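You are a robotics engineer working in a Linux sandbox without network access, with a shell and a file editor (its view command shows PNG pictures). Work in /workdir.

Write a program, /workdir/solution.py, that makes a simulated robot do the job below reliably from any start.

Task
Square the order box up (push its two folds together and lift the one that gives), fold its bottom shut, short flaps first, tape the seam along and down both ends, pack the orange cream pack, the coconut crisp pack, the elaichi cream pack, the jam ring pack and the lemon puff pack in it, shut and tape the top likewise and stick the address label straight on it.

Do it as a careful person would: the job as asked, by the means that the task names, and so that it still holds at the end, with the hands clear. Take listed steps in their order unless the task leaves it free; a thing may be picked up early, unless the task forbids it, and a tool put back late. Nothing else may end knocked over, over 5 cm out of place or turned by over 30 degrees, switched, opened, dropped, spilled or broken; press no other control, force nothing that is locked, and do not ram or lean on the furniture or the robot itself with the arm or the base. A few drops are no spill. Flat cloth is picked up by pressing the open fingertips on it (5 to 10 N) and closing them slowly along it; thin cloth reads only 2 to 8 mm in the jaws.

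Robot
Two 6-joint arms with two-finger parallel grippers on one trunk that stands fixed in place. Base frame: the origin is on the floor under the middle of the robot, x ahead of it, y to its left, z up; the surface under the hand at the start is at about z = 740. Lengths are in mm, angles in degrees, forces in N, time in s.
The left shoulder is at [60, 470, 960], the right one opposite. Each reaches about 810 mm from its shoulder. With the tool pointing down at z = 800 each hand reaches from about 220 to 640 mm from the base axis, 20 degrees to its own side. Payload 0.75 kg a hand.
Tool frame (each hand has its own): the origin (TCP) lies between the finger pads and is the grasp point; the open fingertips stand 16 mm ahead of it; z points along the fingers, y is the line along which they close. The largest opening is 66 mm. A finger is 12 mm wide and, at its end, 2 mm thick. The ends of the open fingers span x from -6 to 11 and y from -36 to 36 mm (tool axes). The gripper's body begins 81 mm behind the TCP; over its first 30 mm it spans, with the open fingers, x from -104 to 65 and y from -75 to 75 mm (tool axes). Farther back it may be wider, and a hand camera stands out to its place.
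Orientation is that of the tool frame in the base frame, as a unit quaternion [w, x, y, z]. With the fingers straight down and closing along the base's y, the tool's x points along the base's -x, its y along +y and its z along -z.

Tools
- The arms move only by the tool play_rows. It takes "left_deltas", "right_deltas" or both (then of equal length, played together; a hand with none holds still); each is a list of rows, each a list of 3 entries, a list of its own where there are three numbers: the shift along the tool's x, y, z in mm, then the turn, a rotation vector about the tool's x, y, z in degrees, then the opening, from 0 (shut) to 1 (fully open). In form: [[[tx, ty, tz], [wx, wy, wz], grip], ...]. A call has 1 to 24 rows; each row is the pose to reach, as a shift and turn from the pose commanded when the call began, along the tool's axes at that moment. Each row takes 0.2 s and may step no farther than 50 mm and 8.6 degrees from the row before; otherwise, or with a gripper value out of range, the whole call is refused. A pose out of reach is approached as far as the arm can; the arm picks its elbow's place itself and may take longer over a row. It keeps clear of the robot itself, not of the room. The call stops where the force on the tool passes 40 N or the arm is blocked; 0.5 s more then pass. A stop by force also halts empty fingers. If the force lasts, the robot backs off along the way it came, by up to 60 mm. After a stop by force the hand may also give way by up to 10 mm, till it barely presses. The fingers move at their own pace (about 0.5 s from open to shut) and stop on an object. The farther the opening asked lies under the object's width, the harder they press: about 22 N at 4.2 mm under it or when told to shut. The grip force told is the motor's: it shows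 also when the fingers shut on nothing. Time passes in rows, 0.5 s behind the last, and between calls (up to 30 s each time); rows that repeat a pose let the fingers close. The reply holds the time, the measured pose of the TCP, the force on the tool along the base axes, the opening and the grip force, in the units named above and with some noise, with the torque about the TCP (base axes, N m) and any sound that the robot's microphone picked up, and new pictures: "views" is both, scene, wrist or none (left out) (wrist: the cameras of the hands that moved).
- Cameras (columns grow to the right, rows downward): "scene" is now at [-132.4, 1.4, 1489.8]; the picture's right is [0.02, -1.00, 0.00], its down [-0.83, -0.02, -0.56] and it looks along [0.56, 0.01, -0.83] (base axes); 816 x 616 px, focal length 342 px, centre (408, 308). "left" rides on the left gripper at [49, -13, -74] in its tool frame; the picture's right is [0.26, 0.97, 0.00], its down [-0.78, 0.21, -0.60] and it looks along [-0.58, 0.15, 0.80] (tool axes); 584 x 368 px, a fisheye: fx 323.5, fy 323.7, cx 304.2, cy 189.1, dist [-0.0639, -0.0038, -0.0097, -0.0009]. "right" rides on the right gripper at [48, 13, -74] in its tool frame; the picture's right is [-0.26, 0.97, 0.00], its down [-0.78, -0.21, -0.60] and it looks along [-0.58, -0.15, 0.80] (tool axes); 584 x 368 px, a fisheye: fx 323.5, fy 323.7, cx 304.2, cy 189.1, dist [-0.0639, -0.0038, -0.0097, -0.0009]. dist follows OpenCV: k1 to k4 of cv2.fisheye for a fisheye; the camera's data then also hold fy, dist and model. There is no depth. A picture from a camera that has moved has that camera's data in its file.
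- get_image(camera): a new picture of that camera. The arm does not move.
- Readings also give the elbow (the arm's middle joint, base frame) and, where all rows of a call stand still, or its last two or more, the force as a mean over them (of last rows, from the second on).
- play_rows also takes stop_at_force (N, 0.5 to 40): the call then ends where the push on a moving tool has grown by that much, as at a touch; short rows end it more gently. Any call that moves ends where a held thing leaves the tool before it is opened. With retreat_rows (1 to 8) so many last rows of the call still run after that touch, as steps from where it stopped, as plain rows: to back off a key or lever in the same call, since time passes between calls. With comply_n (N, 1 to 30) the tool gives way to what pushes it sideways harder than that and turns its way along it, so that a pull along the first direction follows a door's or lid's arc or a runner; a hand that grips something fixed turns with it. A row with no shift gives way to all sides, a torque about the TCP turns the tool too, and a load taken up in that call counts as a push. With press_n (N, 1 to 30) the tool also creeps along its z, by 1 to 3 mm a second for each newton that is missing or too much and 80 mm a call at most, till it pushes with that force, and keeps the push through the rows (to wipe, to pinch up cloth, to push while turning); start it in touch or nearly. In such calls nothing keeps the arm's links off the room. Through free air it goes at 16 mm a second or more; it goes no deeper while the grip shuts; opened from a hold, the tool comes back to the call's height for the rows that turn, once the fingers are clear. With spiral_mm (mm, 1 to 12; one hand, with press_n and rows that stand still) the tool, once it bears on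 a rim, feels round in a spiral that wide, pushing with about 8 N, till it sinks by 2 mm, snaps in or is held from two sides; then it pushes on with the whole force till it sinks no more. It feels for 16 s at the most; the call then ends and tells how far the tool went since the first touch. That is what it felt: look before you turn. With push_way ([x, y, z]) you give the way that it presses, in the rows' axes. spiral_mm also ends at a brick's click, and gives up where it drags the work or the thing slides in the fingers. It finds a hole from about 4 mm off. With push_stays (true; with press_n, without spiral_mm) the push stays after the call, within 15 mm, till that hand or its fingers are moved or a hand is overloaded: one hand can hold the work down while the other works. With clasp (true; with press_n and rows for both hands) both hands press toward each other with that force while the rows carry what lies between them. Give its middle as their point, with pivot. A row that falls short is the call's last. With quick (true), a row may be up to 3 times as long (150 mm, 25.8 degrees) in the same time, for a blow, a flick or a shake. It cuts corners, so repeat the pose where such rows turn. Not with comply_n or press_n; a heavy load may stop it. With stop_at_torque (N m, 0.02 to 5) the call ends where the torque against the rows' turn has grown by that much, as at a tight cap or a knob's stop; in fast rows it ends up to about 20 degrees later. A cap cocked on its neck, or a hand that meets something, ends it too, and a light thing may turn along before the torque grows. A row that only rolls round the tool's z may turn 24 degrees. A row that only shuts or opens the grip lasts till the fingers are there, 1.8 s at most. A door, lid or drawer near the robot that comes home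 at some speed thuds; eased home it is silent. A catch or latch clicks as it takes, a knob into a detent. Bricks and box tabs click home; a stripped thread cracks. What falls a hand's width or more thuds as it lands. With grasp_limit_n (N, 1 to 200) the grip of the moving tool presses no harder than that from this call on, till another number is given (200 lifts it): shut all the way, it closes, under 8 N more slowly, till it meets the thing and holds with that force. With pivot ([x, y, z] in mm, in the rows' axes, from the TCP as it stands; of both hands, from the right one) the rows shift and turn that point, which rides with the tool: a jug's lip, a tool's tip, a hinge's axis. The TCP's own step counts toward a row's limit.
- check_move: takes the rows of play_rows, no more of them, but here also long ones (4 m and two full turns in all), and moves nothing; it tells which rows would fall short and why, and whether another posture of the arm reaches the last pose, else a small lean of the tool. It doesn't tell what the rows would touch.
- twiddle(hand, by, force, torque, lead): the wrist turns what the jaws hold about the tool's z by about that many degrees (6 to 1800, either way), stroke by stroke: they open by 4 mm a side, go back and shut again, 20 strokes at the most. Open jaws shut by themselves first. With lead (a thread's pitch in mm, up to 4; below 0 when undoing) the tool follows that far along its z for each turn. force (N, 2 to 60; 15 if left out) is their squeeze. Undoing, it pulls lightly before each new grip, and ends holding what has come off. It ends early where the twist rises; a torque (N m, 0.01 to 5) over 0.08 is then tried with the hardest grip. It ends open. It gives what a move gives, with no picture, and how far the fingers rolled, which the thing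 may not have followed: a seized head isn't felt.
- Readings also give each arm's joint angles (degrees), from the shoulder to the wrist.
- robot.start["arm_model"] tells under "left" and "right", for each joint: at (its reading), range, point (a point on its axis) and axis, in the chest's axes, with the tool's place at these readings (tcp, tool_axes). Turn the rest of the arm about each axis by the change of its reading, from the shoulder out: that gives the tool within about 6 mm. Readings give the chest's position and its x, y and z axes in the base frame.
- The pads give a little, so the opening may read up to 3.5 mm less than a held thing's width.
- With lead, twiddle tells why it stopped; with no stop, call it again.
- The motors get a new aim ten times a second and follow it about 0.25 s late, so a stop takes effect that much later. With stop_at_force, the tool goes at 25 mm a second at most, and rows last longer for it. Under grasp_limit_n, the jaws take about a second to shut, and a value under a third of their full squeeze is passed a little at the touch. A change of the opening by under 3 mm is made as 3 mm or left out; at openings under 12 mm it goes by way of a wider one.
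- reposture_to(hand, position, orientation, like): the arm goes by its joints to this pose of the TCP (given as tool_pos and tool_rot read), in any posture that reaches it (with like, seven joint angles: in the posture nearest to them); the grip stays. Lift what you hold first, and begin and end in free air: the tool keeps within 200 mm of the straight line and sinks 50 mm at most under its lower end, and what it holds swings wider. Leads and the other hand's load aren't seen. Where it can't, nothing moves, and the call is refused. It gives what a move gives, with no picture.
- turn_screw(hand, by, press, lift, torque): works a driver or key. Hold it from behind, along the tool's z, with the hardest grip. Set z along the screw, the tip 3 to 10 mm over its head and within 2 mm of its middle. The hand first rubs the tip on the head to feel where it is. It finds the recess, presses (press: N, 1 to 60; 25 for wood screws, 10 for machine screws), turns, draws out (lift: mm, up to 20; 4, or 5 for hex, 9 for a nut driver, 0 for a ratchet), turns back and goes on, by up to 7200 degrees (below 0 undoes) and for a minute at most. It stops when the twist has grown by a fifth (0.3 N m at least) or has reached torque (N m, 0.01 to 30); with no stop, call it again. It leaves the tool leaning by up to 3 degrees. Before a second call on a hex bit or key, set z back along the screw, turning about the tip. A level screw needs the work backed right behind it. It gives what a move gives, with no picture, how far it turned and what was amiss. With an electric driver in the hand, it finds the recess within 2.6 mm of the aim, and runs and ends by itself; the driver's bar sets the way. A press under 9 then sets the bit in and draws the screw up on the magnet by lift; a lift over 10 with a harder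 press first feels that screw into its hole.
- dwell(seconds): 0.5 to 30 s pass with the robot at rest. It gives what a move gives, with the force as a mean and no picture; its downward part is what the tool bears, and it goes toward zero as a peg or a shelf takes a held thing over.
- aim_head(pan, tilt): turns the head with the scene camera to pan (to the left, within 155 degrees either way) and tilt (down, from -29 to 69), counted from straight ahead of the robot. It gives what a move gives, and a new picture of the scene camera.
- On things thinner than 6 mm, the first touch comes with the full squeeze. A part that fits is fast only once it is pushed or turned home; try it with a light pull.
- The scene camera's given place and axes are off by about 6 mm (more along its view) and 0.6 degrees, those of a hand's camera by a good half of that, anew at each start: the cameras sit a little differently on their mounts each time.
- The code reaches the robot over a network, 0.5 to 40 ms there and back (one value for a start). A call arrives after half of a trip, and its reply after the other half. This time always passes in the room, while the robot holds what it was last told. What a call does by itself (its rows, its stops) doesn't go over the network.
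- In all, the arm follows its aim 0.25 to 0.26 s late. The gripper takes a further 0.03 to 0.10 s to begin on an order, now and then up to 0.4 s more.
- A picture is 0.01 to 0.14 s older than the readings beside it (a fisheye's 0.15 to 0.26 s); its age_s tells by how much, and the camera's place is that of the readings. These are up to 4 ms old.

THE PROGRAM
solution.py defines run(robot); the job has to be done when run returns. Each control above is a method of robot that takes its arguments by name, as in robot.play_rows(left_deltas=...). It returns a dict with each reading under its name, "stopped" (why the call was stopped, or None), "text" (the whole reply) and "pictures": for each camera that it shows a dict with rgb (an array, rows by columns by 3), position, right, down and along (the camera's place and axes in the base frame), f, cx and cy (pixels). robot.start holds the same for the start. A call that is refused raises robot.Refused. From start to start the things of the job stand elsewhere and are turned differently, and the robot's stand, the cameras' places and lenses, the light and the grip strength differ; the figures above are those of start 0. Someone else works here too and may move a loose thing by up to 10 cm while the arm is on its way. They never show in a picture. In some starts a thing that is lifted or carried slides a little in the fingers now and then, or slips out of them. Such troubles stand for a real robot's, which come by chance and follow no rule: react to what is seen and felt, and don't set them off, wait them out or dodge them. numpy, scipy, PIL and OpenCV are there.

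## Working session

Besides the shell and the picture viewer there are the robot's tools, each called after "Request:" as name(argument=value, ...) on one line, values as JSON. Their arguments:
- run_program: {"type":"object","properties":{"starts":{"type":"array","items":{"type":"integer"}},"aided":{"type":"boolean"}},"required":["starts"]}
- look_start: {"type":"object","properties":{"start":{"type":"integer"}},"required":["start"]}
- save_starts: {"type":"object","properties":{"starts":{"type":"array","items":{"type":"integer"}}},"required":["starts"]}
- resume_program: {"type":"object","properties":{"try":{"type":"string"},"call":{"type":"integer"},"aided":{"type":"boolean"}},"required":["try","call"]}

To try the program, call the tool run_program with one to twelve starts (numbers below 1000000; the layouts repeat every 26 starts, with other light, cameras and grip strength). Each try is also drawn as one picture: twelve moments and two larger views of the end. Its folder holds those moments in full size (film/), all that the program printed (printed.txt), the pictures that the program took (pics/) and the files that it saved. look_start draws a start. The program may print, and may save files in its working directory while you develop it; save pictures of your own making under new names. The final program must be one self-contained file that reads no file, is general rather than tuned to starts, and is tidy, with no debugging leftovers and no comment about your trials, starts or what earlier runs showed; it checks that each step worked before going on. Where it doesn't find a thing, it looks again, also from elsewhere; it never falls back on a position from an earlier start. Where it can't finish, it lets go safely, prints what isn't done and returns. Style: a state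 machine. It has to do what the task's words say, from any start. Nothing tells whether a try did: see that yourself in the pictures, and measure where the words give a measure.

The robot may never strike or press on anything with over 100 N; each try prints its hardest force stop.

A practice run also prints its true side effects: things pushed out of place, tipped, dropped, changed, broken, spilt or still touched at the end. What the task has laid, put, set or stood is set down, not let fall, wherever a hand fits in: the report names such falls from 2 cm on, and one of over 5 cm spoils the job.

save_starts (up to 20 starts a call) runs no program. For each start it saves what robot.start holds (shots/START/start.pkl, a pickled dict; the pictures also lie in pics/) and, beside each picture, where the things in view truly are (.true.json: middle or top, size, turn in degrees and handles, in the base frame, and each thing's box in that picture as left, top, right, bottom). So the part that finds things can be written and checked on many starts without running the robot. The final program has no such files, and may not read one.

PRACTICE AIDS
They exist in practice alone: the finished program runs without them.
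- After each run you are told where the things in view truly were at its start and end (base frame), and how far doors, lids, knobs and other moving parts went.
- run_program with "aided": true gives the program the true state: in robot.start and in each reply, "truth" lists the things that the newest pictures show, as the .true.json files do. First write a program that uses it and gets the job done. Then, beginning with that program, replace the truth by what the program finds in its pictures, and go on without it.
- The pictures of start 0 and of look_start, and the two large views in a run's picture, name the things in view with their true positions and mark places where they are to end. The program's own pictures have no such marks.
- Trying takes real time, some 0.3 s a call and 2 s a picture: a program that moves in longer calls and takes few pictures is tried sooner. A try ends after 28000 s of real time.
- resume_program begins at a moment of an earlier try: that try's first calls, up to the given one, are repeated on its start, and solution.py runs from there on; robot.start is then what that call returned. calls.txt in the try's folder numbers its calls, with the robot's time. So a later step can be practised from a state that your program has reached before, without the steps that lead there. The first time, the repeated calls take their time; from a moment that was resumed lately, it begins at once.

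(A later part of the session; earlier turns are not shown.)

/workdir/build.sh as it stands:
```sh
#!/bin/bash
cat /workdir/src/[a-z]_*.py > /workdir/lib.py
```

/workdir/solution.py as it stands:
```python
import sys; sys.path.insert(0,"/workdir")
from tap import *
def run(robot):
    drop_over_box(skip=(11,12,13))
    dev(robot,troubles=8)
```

```bash
cd /workdir; wc -l src/*.py; cat o.sh; cat c.sh; cat mk.sh
```

```text
   163 src/a_geom.py
   250 src/b_arms.py
   138 src/c_calib.py
   166 src/d_paths.py
   197 src/e_box.py
   246 src/f_things.py
   202 src/g_poses.py
  1036 src/h_job.py
  2398 total
#!/bin/bash
# o.sh [run]: the dev log of a run
D=/workdir/runs/$1; [ -d "$D/" -a -n "$1" ] || D=$(ls -d /workdir/runs/$1* | tail -1); ln -sfn $D /workdir/last; echo $D; cut -c1-${W:-200} $D/out.txt | sed -E 's/ b\(0 0 0 0\)//g; s/ t\(0 0 0 0\)//g; s/ b\(90 90 90 90\)/ B/g; s/ t\(90 90 90 90\)/ T/g; s/ lag\([^)]*\)//g; s/ F\([^)]*\)//g' | tail -${N:-70}
#!/bin/bash
# c.sh from to: the call log of the last run
awk -v a=$1 -v b=$2 '$1>=a && $1<=b' /workdir/last/calls.log | grep -v "${X:- swing }" | sed -E 's/ b\(0 0 0 0\)//g; s/ t\(0 0 0 0\)//g; s/ b\(90 90 90 90\)/ B/g; s/ t\(90 90 90 90\)/ T/g; s/ F\([^)]*\)//g; s/^([0-9]+) [^ ]*\/([a-z_]+:[0-9]+) /\1 \2 /' | cut -c1-${W:-230}
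#!/bin/bash
# mk.sh "args of dev()" -> writes the dev solution.py
./build.sh; printf 'import sys; sys.path.insert(0,"/workdir")\nfrom tap import *\n%b\ndef run(robot): dev(robot,%s)\n' "$2" "$1" > /workdir/solution.py
```

```bash
cd /workdir; cat src/h_job.py
```

```text
# ------------------------------------------------------------------ the job

# Where the box is worked on (x, y, yaw), and where the gun waits meanwhile.
FLAT_SITE, ROLL_SITE, PACK_SITE, LABEL_SITE = (405, -45, 90), (388, -30, 90), (383, 40, 90), (395, 75, 90)
FOLD_SITES, TAPE_SITE = {'bottom': (376, -111, 136), 'top': (378, -111, 139)}, (382, -113, 141)
GUN_PARK, GUN_REFUGE = Place(vec(585, -470, GUN_LEVEL), 25.0), Place(vec(445, -470, GUN_LEVEL), 20.0)
# For each pack: where along the box it goes down, where it is laid, and the level that it lies on.
PACK_SLOTS = ((-50, -50, 8), (12, -48, 8), (14, 14, 4), (-49, -49, 52), (12, 12, 48))
TRIES = 8


class Job:
    """The state machine. Each state looks at how things are, does its step, checks it and names the next state."""

    def __init__(self, robot):
        self.body = Body(robot)
        self.left, self.right = self.body.arms
        self.box = Box(440, 130, 90, LYING, shear=2)
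        self.edges = self.label = self.gun = self.gun_home = self.gun_seat = None
        self.packs, self.pack_homes, self.pack_rise, self.bare = {}, {}, 0, []
        self.gun_hangs, self.gun_misses = False, 0
        self.tries, self.attempt = Counter(), 0
        self.to_do = ['square the box up', 'shut and tape its bottom', *(f'pack the {name}' for name in PACKS),
                      'shut and tape its top', 'stick the label on straight', 'put the tape gun back']

    def run(self, state=None):
        state = state or self.survey
        while state:
            self.attempt = self.tries[state.__name__, len(self.to_do)]
            self.tries[state.__name__, len(self.to_do)] += 1
            if self.attempt >= TRIES:
                self.give_up()
                break
            try:
                state = state()
            except Trouble as trouble:
                print(f'{state.__name__}: {trouble}')
                self.withdraw()
        print('Not done: ' + ', '.join(self.to_do) if self.to_do else 'The box is packed, taped and labelled.')

    def done(self, step):
        if step in self.to_do:
            self.to_do.remove(step)

    def withdraw(self):
        """Takes the hands up and away; one that holds the flaps down stays."""
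        for arm in self.body.arms:
            if arm.holds != 'flaps':
                with suppress(Trouble):
                    if arm.holds is None:
                        self.body.grip(arm, min(1, max(arm.grip, (arm.opening + 14) / 66)))
                    p, R = arm.goal
                    if clearance(self.body, arm, arm.goal_q) < 30:
                        self.body.lift_off(arm, Z * 10 - R[:, 2] * 15, Z * max(40, 990 - p[2]) - R[:, 2] * 25)
                if arm.holds not in ('gun', 'handle'):
                    with suppress(Trouble):
                        self.rest(arm)

    def rest(self, *arms):
        for arm in arms or self.body.arms:
            travel(self.body, arm, REST[arm.name])

    def give_up(self):
        with suppress(Trouble):
            if self.left.holds == 'flaps':
                self.left.hold(None)
            self.withdraw()
            if self.has_pack():
                self.put_pack_back()
            self.put_gun_aside()
            self.rest()

    # ---- looking

    def seek(self, what, finder):
        """Finds a thing with the head's camera or, failing that, with the cameras of free hands."""
        found = finder(self.body.look())
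        free = [arm for arm in self.body.arms if arm.holds is None and not arm.push.any()]
        if found is None and free:
            self.rest(*free)
            found = finder(self.body.look())
        for arm in free:
            for q in SURVEY[arm.name][:4]:
                if found is not None:
                    break
                if clearance(self.body, arm, vec(*q)) > 30:
                    travel(self.body, arm, vec(*q))
                    found = finder(self.body.look(arm))
                    self.rest(arm)
        if found is None:
            raise Trouble(f'{what} is not to be seen')
        return found

    def expect(self, box):
        self.box, self.body.blocks['box'] = box, box.block

    def see_box(self, *others):
        """Finds the box, in the shape that it should have or in one of these others."""
        def finder(view):
            self.edges = EdgeMap(view)
            for swing in (33, 90)[:1 if self.box.roll == LYING else 2]:
                box = max((self.edges.search(box, 136, swing) for box in (self.box, *others)), key=self.edges.rate)
                if box.is_at(self.box.site, 25, 10):
                    break
            return box if self.edges.clarity(box) > (0.075 if box.is_at(self.box.site, 15, 4) else 0.115) else None

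        self.expect(self.seek('the box', finder))
        return self.box

    def see_gun(self):
        self.gun = self.seek('the tape gun', find_gun)
        self.body.blocks['gun'] = Block(self.gun.p, GUN_SIZE, self.gun.axes)

    def see_pack(self, name):
        """Finds a pack on the tray or the table or, if it has slipped out of the hand, in the box."""
        def finder(view):
            keep_off = [block for key, block in self.body.blocks.items() if key not in PACKS]
            return find_pack(view, name, (210, -300), (800, 700), PACK_LEVEL, keep_off)

        pack = finder(self.body.look())
        if pack is None and self.box.roll == UPRIGHT and self.attempt:
            pack = self.see_pack_in_box(name, PACK_LEVEL + 25)
        self.packs[name] = pack = pack or self.seek(f'the {name}', finder)
        self.body.blocks[name] = Block(pack.p, (140, 50, 50), pack.axes)
        return pack

    def see_pack_in_box(self, name, level):
        centre = self.box.centre
        pack = find_pack(peek(self.body, self.left, centre, -Z, 330), name, centre - 160, centre + 160, level)
        return pack if pack and self.box.block.distance(pack.p) < 0 else None

    def see_pack_closely(self, name, pack):
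        """Finds a pack at whatever height it lies, from two pictures taken across it."""
        under = self.box.centre if self.box.block.distance(pack.p) < 0 else pack.p + 80 * unit(self.left.shoulder - pack.p)
        way = (pack.p - under) * (1, 1, 0) - Z * 330
        views = [peek(self.body, self.left, pack.p, way + pack.axes[:, 1] * side, 330) for side in (-65, 65)]
        found = [find_pack(view, name, pack.p - 160, pack.p + 160, pack.p[2]) for view in views]
        if None in found:
            raise Trouble(f'the {name} is not to be seen from above')
        eyes = np.array([view.p for view in views])
        pack = Place(triangulate(eyes, np.array([unit(seen.p - eye) for seen, eye in zip(found, eyes)])), found[1].yaw)
        first, second = (Silhouette(view, [(PACKS[name], PACK_SHAPE)], pack.p, pack.axes, 0.1) for view in views)
        change = first.fit(lambda v: (pack.p + v[:3], turn(Z * (pack.yaw + v[3]))), vec(6, 6, 10, 4), second)[0]
        x, y, z = pack.p + change[:3]
        return Place(vec(x, y, PACK_LEVEL if z < PACK_LEVEL + 18 else z - 4), pack.yaw + change[3])

    def confirm(self, what, arm, shape, place, mm):
        """Makes sure that a thing still lies under the hand that is about to take it."""
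        seen, share = fit_place(self.body.look(arm), shape, place, 0.2)
        if share < 0.15 or np.any(np.abs((seen.p - place.p) @ place.axes) > (20, mm, 1)):
            raise Trouble(f'{what} has been moved')
        return seen

    def approach(self, routes):
        """Brings hands to the starts of their routes and makes sure that the box is still where it was."""
        for arm, route in routes.items():
            if route[0][2] is not None and abs(route[0][2] - arm.grip) > 0.01:
                self.body.grip(arm, route[0][2], wait=1)
            reach(self.body, arm, route)
        edges = EdgeMap(self.body.look())
        found = edges.search(self.box, 112, 18)
        if not found.is_at(self.box.site, 7, 3) and edges.rate(found) > edges.rate(self.box) + 25:
            self.expect(found)
            raise Trouble('the box has been moved')

    def approach_both(self, *pairs):
        self.approach(dict(zip(self.body.arms, zip(*pairs))))

    # ---- moving the box

    def place_box(self, site, mm, degrees):
        """Brings the box to a site in the way that suits its shape."""
        for _ in range(4):
            box = self.box
            if box.is_at(site, mm, degrees):
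                return
            move = self.drag_box if box.roll == LYING else self.carry_box if max(box.flaps) < 45 else self.slide_box
            move(box, site)
            self.expect(box.at(site))
            self.see_shear() if box.roll == LYING else self.see_box()
        if not self.box.is_at(site, 2 * mm, 2 * degrees):
            raise Trouble('the box does not go to its site')

    def carry_box(self, box, site):
        body, there = self.body, box.at(site)
        way = [on_flap_tops(box.at(site, part), 0, 12) for part in np.linspace(0, 1, 8)]
        self.approach_both(on_flap_tops(box, 0.6, 50), on_flap_tops(box, 0.6), *way)
        body.both(on_flap_tops(box, 0.6, 15), on_flap_tops(box, 0.6), step=15)
        body.both(on_flap_tops(box, 0), wait=4)
        if min(arm.opening for arm in body.arms) < 0.5:
            raise Trouble('a hand has missed its flap')
        packed = len(PACKS) - len(self.packs)
        self.left.hold(None, 1 + 0.5 * packed)
        self.right.hold(None, 1 + 0.7 * packed)
        try:
            body.both(*way, step=15, spin=4)
            body.both(on_flap_tops(there, 0), step=6)
        finally:
            for arm in body.arms:
                arm.hold(None)
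        body.both(on_flap_tops(there, 0), wait=1)
        body.both(on_flap_tops(there, 0.6), wait=3)
        body.both(on_flap_tops(there, 0.6, 15), on_flap_tops(there, 0.6, 55))

    def drag_box(self, box, site):
        there, shears = box.at(site), np.linspace(box.shear, 2, int(box.shear / 10) + 1)
        way = [on_flat(box.at(site, part), 2, 8) for part in np.linspace(0, 1, 8)]
        down, up = [on_flat(box, shear) for shear in shears], [on_flat(there, shear) for shear in shears[::-1]]
        self.approach_both(on_flat(box, box.shear, 0, 40), *down, *way, *up)
        self.body.both(*down, way[0], step=10, wait=1)
        drags = [3 * unit(end[0] - start[0] + 1e-3) for start, end in zip(way[0], way[-1])]
        self.body.both(*[[(p, R, grip, push + drag) for (p, R, grip, push), drag in zip(pair, drags)] for pair in way],
                       way[-1], *up, on_flat(there, box.shear, 0, 60), step=12, spin=3)

    def slide_box(self, box, site):
        there = box.at(site)
        way = [on_corners(box.at(site, part), 6) for part in np.linspace(0, 1, 8)]
        self.approach_both(on_corners(box, 0, 16, 55), on_corners(box, 0, 16), *way)
        self.body.both(on_corners(box, 0, 16), on_corners(box), way[0], step=10, wait=1)
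        self.body.both(*way, step=12, spin=3)
        self.body.both(on_corners(there), on_corners(there, 0, 12), on_corners(there, 0, 12, 55), step=12)

    def roll_box(self, roll, site):
        """Clasps the box by its ends, turns it about its length and sets it down at a site."""
        body, box = self.body, self.box
        there = replace(box.at(site), roll=roll)
        start, end = (each.centre + each.axes[:, 2] * 14 * (box.bottom == SHUT) for each in (box, there))
        first = 180 if box.roll == LYING else 0
        last, over = first + roll - box.roll, np.append((start + end)[:2] / 2, 930)
        dips = [15 * cosd(angle) ** 2 for angle in (first, last)]

        def hands(x, y, z, *more):
            return on_ends(vec(x, y, z), *more)

        keys = [(*start, box.yaw, first, dips[0], 10), (*start[:2], 925, box.yaw, first, 3, 10),
                (*over, (box.yaw + there.yaw) / 2, (first + last) / 2, 0, 10), (*end[:2], 920, there.yaw, last, 0, 10),
                (*(end + Z * 30), there.yaw, last, dips[1] * 0.7, 10), (*(end - Z * 3), there.yaw, last, dips[1] * 0.8, 10)]
        beside, after = hands(*keys[0][:6], 0, 30), hands(*keys[-1][:6], 0, 25)
        way = sweep(hands, keys, 8)
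        self.approach_both([raised(pose, Z * 60) for pose in beside], beside, *way)
        body.both(beside)
        body.both(hands(*keys[0][:6], 0, 3), hands(*keys[0]), step=10, wait=2)
        body.both(*way, step=15)
        self.expect(there)
        body.both(hands(*keys[-1][:6]), after, step=10)
        body.both([raised(pose, Z * 100 - pose[1][:, 2] * 15) for pose in after])

    # ---- the gun

    def take_gun(self):
        body, arm = self.body, self.right
        self.put_gun_aside()
        for _ in range(5):
            gun = find_gun(body.look())
            if gun and self.gun_misses < 2 and self.gun_grasp(gun) is not None:
                break
            self.fetch_gun()
        else:
            raise Trouble('the tape gun does not come to lie well')
        self.gun, body.blocks['gun'] = gun, Block(gun.p, GUN_SIZE, gun.axes)
        self.gun_misses += 1
        body.grip(arm, 0.75, wait=1)
        p, R = on_handle(gun)
        travel(body, arm, arm.solve(p + Z * 90, R, self.gun_grasp(gun)))
        body.glide(arm, arm.solve(p + Z * 48, R), 1)
        seen = self.confirm('the tape gun', arm, GUN_SHAPE, gun, 12)
        p = p + R[:, 1] * ((seen.p - gun.p) @ R[:, 1])
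        for height in (24, 6, 3, 0.5, -2):              # as deep as the table and the gun's base plate allow
            body.glide(arm, arm.solve(p + Z * height, R), 1)
            if arm.force[2] > 7:
                for back in (10, 4):
                    body.glide(arm, arm.solve(p + Z * (height + back), R), 1)
                break
        body.grip(arm, 0, wait=4)
        if not 15 < arm.opening < 28:
            body.grip(arm, 0.75)
            raise Trouble('the handle of the tape gun is not in the jaws')
        del body.blocks['gun']
        self.gun_misses = 0
        self.hold_gun(GUN_SEAT)
        body.glide(arm, arm.solve(p + Z * 60, R), 2)
        if arm.opening < 12:
            raise Trouble('the tape gun has slipped out')

    def gun_grasp(self, gun):
        """Joint angles for the working grasp of the gun, or None where the hand has no room for it."""
        arm, (p, R) = self.right, on_handle(gun)
        q = max(postures(arm.shoulder, p, R), key=joint_room, default=None)
        if q is None or joint_room(q) < 4 or abs(wrap(gun.yaw - GUN_REFUGE.yaw)) > 90 or not postures(arm.shoulder, p + Z * 90, R):
            return None
        points, radii = outline(arm, q)
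        return q if min((self.body.blocks[key].distance(points) - radii).min() for key in ('box', 'feeder')) > 0 else None

    def fetch_gun(self):
        """Takes a fallen gun one step further: tips it off its edge, drags it into the open, or turns it roll up."""
        body, arm = self.body, self.right
        finder = partial(find_roll, others=(self.box.panels, body.blocks['leaflet'].corners))
        spot, first = self.seek('the tape gun', finder)
        body.blocks['gun'] = Block(spot, (300, 300, 200))
< truncated lines 302-732 >
...         edge = self.touch_last_end((-5, 5)[(self.attempt + again) % 2], 8 + 2 * again)
                keys = [(spot, edge + height, *more) for spot, height, *more in keys]
            if self.roll_tape(*keys) and self.body.heard.count('rip') >= rips:
                return True
        return False

    def touch_last_end(self, highest, force):
        """Presses the roller on the last end's edge, lower each time that it runs onto the lid instead; gives the height."""
        for height in range(highest, highest - 37, -12):
            self.roll_tape((166, height, 66), (148, height, 68, -force))
            if self.right.felt @ self.box.level_axes[0] < -3:
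                break
            self.roll_tape((148, 22, 64), (172, 22, 62))
        return max(height, -24)

    def tape_seam(self):
        body, right = self.body, self.right
        self.put_gun_aside()
        if not self.see_box().is_at(TAPE_SITE, 50 if self.left.holds else 20, 7):
            self.release_flaps()
            if self.see_box(*self.box.ajar).flaps != SHUT:
                return self.shut_flaps
            self.place_box(TAPE_SITE, 15, 3)
        if self.left.holds is None:
            self.hold_box()
        self.take_gun()
        self.see_box()
        if self.gun_sag(self.edges.view) > 21:
            raise Trouble('the tape gun has slid down in the jaws')
        self.turn_gun(hanging=True)
        self.lay_tape(up_first_end, 1)
        if not self.lay_tape(onto_seam, 2):
            raise Trouble('the tape has not caught on the flaps')
        self.roll_tape((-50, 36, -10))
        self.hold_box()
        body.glide(right, postures(right.shoulder, *self.roller(-50, 40, 24)[:2])[1], 5)
        self.lay_tape(along_seam, 3)
        self.roll_tape((124, 36, 50))
        self.lay_tape(down_last_end, 1)
        self.roll_tape((208, 30, 48), (208, 70, 45), (100, 60, 40), (-50, 50, 24))
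        body.glide(right, postures(right.shoulder, *self.roller(-50, 50, -10)[:2])[0], 5)
        return self.check_tape

    def check_tape(self):
        self.release_flaps()
        self.put_gun_aside()
        self.rest()
        if self.see_box(*self.box.ajar).flaps != SHUT:
            print('The flaps have sprung open.')
            return self.shut_flaps
        if not self.box.is_at(TAPE_SITE, 50, 12):
            self.place_box(TAPE_SITE, 15, 3)
            self.rest()
            self.see_box()
        box, top, (along, across) = self.box, self.edges.view, self.box.level_axes
        seam = np.outer(range(-118, 120, 4), along)
        end = peek(self.body, self.right, box.lid - 134 * along - 20 * Z, along - Z * 0.9, 220)
        self.rest()
        down = np.outer(range(12, 42, 3), -Z)
        spots = {up_first_end: (end, down - 134 * along), onto_seam: (top, seam[:18]), along_seam: (top, seam[18:]),
                 down_last_end: (top, down + 134 * along)}
        self.bare = [stretch for stretch, (view, points) in spots.items()
                     if np.count_nonzero(~taped(view, box.lid + points, across)) > 1]
        if self.bare:
            print('Tape is missing:', ', '.join(stretch.__name__.replace('_', ' ') for stretch in self.bare))
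            return self.tape_seam
        self.done(f'shut and tape its {box.end}')
        return self.stand_upright if box.end == 'bottom' else self.take_label

    def stand_upright(self):
        if self.see_box(replace(self.box, roll=UPRIGHT)).roll != UPRIGHT:
            self.place_box(ROLL_SITE, 25, 6)
            self.roll_box(UPRIGHT, PACK_SITE)
            self.rest()
            if self.see_box(replace(self.box, roll=BOTTOM_UP)).roll != UPRIGHT:
                raise Trouble('the box has not turned')
        return self.pack

    def pack(self):
        body, arm = self.body, self.left
        name = next(iter(self.packs))
        down, spot, level = PACK_SLOTS[list(PACKS).index(name)]
        if not self.has_pack():
            arm.hold(None)
            self.see_box()
            self.place_box(PACK_SITE, 25, 6)
            self.rest(self.right)
            self.take_pack(name)
        box, height = self.see_box(), level + 20 + self.pack_rise
        inside = partial(in_box, box)
        way = [inside(max(down, -10), 255), inside(down, height + 50), inside(down, height + 4), inside(spot, height + 4),
               inside(spot, height)]
        self.approach({arm: way})
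        body.go(arm, way[1])
        body.go(arm, *way[2:], step=10)
        if not self.has_pack():
            raise Trouble(f'the {name} has slipped out')
        arm.hold(None)
        body.grip(arm, 0.8)
        body.go(arm, inside(spot, height + 50), step=15)
        body.go(arm, inside(max(spot, -10), 255))
        seen = self.see_pack_in_box(name, TABLE + level + 22)
        if seen and (box.level_axes[0] @ (seen.p - box.centre) > spot + 22 or abs(wrap(seen.yaw - box.yaw - 90, 180)) > 25):
            raise Trouble(f'the {name} does not lie in its place')
        del self.packs[name]
        self.done(f'pack the {name}')
        return self.pack if self.packs else self.shut_flaps

    def has_pack(self):
        return self.left.holds == 'pack' and self.left.opening > 28

    def take_pack(self, name):
        body, arm = self.body, self.left
        pack = self.see_pack(name)
        if self.box.block.distance(pack.p) < 0:
            self.take_out_of_box(name, self.see_pack_closely(name, pack))
            pack = self.see_pack(name)
        if self.attempt:                                # a pack that has fallen may lie on its side, or on top of others
            pack = self.see_pack_closely(name, pack)
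        self.pack_rise = 7 if self.attempt else 13
        body.grip(arm, 0.87, wait=1)
        way, tilt = self.lean_for(pack)
        reach(body, arm, round_pack(pack.p + Z * self.pack_rise, way, tilt))
        seen = find_pack(body.look(arm), name, pack.p - 100, pack.p + 100, pack.p[2])
        if seen is None or np.linalg.norm(seen.p - pack.p) > 25:
            raise Trouble(f'the {name} has been moved')
        way = seen.axes[:, 0] * np.sign(seen.axes[:, 0] @ way)
        _, over, grasp, *lift = round_pack(seen.p + way * ((pack.p - seen.p) @ way) + Z * self.pack_rise, way, tilt)
        body.go(arm, over)
        self.confirm(f'the {name}', arm, [(PACKS[name], PACK_SHAPE)], seen, 7)
        self.lift_pack(name, grasp, lift)

    def lean_for(self, pack):
        """The way round and the tilt in which the hand best takes a pack, leaning away from the box if need be."""
        def room(way, tilt):
            with suppress(Trouble):
                poses = round_pack(pack.p + Z * 13, way, tilt)
                points = outline(self.left, self.left.solve(*poses[2][:2], posture_for(self.left, poses)))[0]
                return min(self.box.block.distance(points).min(), 8) - abs(tilt) / 4 + way @ (-0.5, 1, 0)
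            return -np.inf

        return max(((pack.axes[:, 0] * side, tilt) for side in (1, -1) for tilt in (0, 14, -14, 28, -28)), key=lambda v: room(*v))

    def lift_pack(self, name, grasp, lift):
        body, arm = self.body, self.left
        body.go(arm, grasp, step=12)
        del body.blocks[name]
        body.grip(arm, 0.3)
        if not 33 < arm.opening < 56:
            body.grip(arm, 0.87)
            body.go(arm, *lift)
            raise Trouble(f'the {name} is not in the jaws')
        level = on_pack(FREE, X)[1]
        arm.hold('pack', 1.2, PACK_GRASP, PACK_GRASP, PACK_GRASP + (PACK_SHAPE - Z * 13) @ level, -level[2])
        body.go(arm, lift[0], step=10)
        body.go(arm, *lift[1:])

    def take_out_of_box(self, name, pack):
        """Takes a pack that lies wrongly in the box back to the tray, in the grasp that best fits between the walls."""
        def route(side, twist, tilt, shift):
            way = turn(Z * twist) @ pack.axes[:, 0] * side
            grasp, over = (on_pack(pack.p + way * shift + turn(way * tilt) @ Z * back, way, None, tilt) for back in (7, 55))
            return [raised(over, Z * (box.lid[2] + 150 - over[0][2])), over, grasp]

        def cost(side, twist, tilt, shift):
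            p, R = route(side, twist, tilt, shift)[2][:2]
            points = p + hand_points(0.9) @ R.T - box.centre
            room = ((130, 90) - np.abs(points[points[:, 2] < 53 + FLAP] @ box.level_axes.T)).min()
            return abs(twist) / 3 + abs(tilt) / 5 + abs(shift) / 12 - min(room, 3)

        box, arm = self.box, self.left
        holds = [(side, *more) for side in (1, -1) for more in lattice(range(-16, 17, 8), range(-28, 29, 4), range(-30, 31, 6))]
        for hold in sorted(holds, key=lambda hold: cost(*hold)):
            with suppress(Trouble):
                posture_for(arm, route(*hold))
                break
        high, over, grasp = route(*hold)
        self.body.grip(arm, 0.92, wait=1)
        self.approach({arm: [high, over, grasp]})
        self.body.go(arm, over)
        self.lift_pack(name, grasp, [over, high])
        self.put_pack_back()

    def put_pack_back(self):
        body, arm, home = self.body, self.left, self.pack_homes[next(iter(self.packs))]
        _, over, grasp, *lift = route = round_pack(home.p + Z * 7, *self.lean_for(home))
        reach(body, arm, route)
        body.go(arm, over)
        for height in range(16, -13, -4):
            body.go(arm, raised(grasp, Z * height), step=10)
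            if arm.lag[2] > 4:
                body.go(arm, raised(grasp, Z * (height + arm.lag[2])))
                break
        arm.hold(None)
        body.grip(arm, 0.87)
        body.go(arm, *lift[1:])
        self.rest(arm)

    def take_label(self):
        body, arm = self.body, self.right
        if arm.holds != 'label':
            self.see_box()
            self.place_box(LABEL_SITE, 25, 8)
            self.rest()
            self.label = label = self.seek('the label', lambda view: find_label(without(view, body.blocks['leaflet'].corners)))
            way = label.axes[:, 0]
            edge = label.p - way * 44 + Z * (0, -4, 4)[self.attempt % 3]
            route = [on_label(edge + Z * up - way * back, way, 22) for back, up in ((40, 25), (25, 0), (0, 0), (50, 56), (70, 160))]
            body.grip(arm, 0.35, wait=1)
            reach(body, arm, route)
            body.go(arm, route[1], step=10)
            body.go(arm, route[2], step=6)
            body.grip(arm, 0, wait=4)
            arm.hold('label', corners=lattice((-38, 38), (0, -35), (20, 115)))
            body.go(arm, route[3], step=5)
            body.go(arm, route[4])
        if find_label(body.look(), self.label.p - 90, self.label.p + 90) is not None:
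            arm.hold(None)
            raise Trouble('the label has stayed on its feeder')
        return self.lay_label

    def lay_label(self):
        """Lets the label's far end down on the lid, pins it with the left hand, and draws the right one off it."""
        body, left, right = self.body, self.left, self.right
        if right.holds == 'label':
            box = self.see_box()
            edge, finger = partial(on_label_over, box), partial(on_stuck_label, box)
            arc = [edge(57 - np.sqrt(102 ** 2 - height ** 2), height) for height in (65, 55, 45, 30, 15, 6)]
            self.approach({right: [edge(-28, 110), *arc, edge(-85, 60)], left: [finger(60, 0, gap=110), finger(35, 0), finger(-52, 0)]})
            body.go(right, edge(-28, 80), step=10)
            body.go(right, *arc, step=5, wait=1)
            body.go(left, finger(45, 0, gap=20))
            body.go(left, finger(45, 0), finger(45, 0, 6), finger(0, 0, 6), step=8)
            right.hold(None)
            body.go(right, edge(-45, 8, 0.2), wait=3)
            body.go(right, edge(-75, 8), step=4)
            body.go(right, edge(-100, 60))
            body.go(left, finger(-52, 0, 6), finger(-52, 0), finger(-52, 0, gap=30), step=10)
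        return self.rub_label

    def rub_label(self):
        self.rest()
        box = self.see_box()
        label = find_label(self.edges.view, box.lid - 150, box.lid + 150, box.lid[2], box.yaw)
        if label is None:
            print('The label is not on the box.')
            return self.take_label
        spot, aside = box.level_axes @ (label.p - box.lid) - (0, LABEL_OFF_SEAM)

        def finger(along, across, *more):
            return on_stuck_label(box, spot + along, np.clip(aside + across, -36, 120), *more)

        self.approach({self.left: [finger(0, 0, 0, 60), finger(-52, 22), finger(52, -22)]})
        for across in (0, 24, -24):
            self.body.go(self.left, finger(0, across, 0, 8), finger(0, across), *[finger(along, across, 6) for along in (0, -52, 52)],
                         finger(52, across), finger(52, across, 0, 8), step=10)
        self.body.lift_off(self.left, Z * 60)
        self.rest()
        if abs(label.yaw - box.yaw) < 10:
            self.done('stick the label on straight')
        return self.return_gun

    def return_gun(self):
        self.take_gun()
        self.put_gun(self.gun_home)
        self.rest()
        self.see_gun()
        if np.linalg.norm(self.gun.p - self.gun_home.p) > 25 or abs(wrap(self.gun.yaw - self.gun_home.yaw)) > 12:
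            raise Trouble('the tape gun is not back in its place')
        self.done('put the tape gun back')
        return None


# Angle, force, and distance from the crease and from the flap, along the way of a folding hand.
SHORT_FOLD = [(0, 0, 66, 15), (0, 0, 66, 0), (45, 3.5, 62, 0), (90, 4, 58, 0)]
OVERBEND = [(115, 4.5, 58, 0), (145, 5, 58, 0)]
SHORT_RETURN = [(115, 2), (90, 0), (70, 0), (45, 0, 80), (15, 0, 115)]
# Angle and force for a long flap. One that is folded alone is pushed near the hand that pins the box, or the box would turn.
LONG_FOLD = [(0, 0), (20, 4.5), (50, 5.5), (70, 6), (85, 7), (90, 7)]
FOLD_BY_PIN = [(0, 0, -105), (20, 5.5, -105), (45, 8, -90), (55, 8.5, -80), (55, 3, -80), (55, 4, 0)]


# The stretches of the tape. A key is where the roller is along and over the lid, the gun's slope, and its pushes.
def up_first_end(force):
    pressing = [(-124, height, -15, force) for height in (-31, -14, 10)]
    return [(-172, 34, -15), (-172, 30, -15), (-172, -33, -15), (-146, -33, -15, 3), *pressing, (-152, 10, -15), (-152, 34, -10)]


def onto_seam(force):
    pressing = [(spot, 12, -10, 0, force) for spot in (-116, -88, -60)]
    return [(-116, 34, -10), (-116, 30, -10), (-116, 16, -10), *pressing, (-60, 12, -10), (-60, 36, -10)]


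def along_seam(force):
    pressing = [(spot, 12, slope, 0, force) for spot, slope in ((-62, 24), (-10, 25), (35, 27), (90, 38), (137, 48))]
    return [(-55, 34, 24), (-62, 30, 24), (-62, 16, 24), *pressing, (130, 16, 50), (126, 36, 50)]


def down_last_end(force):
    """Heights after the first count from the edge. The roller leaves the edge, where it can hang, and starts lower down."""
    return [(172, 28, 60), (166, 0, 66), (166, -19, 66), (148, -19, 68, -force), (148, -36, 68, -force), (176, -36, 60), (180, 10, 58)]


def run(robot):
    Job(robot).run()
```

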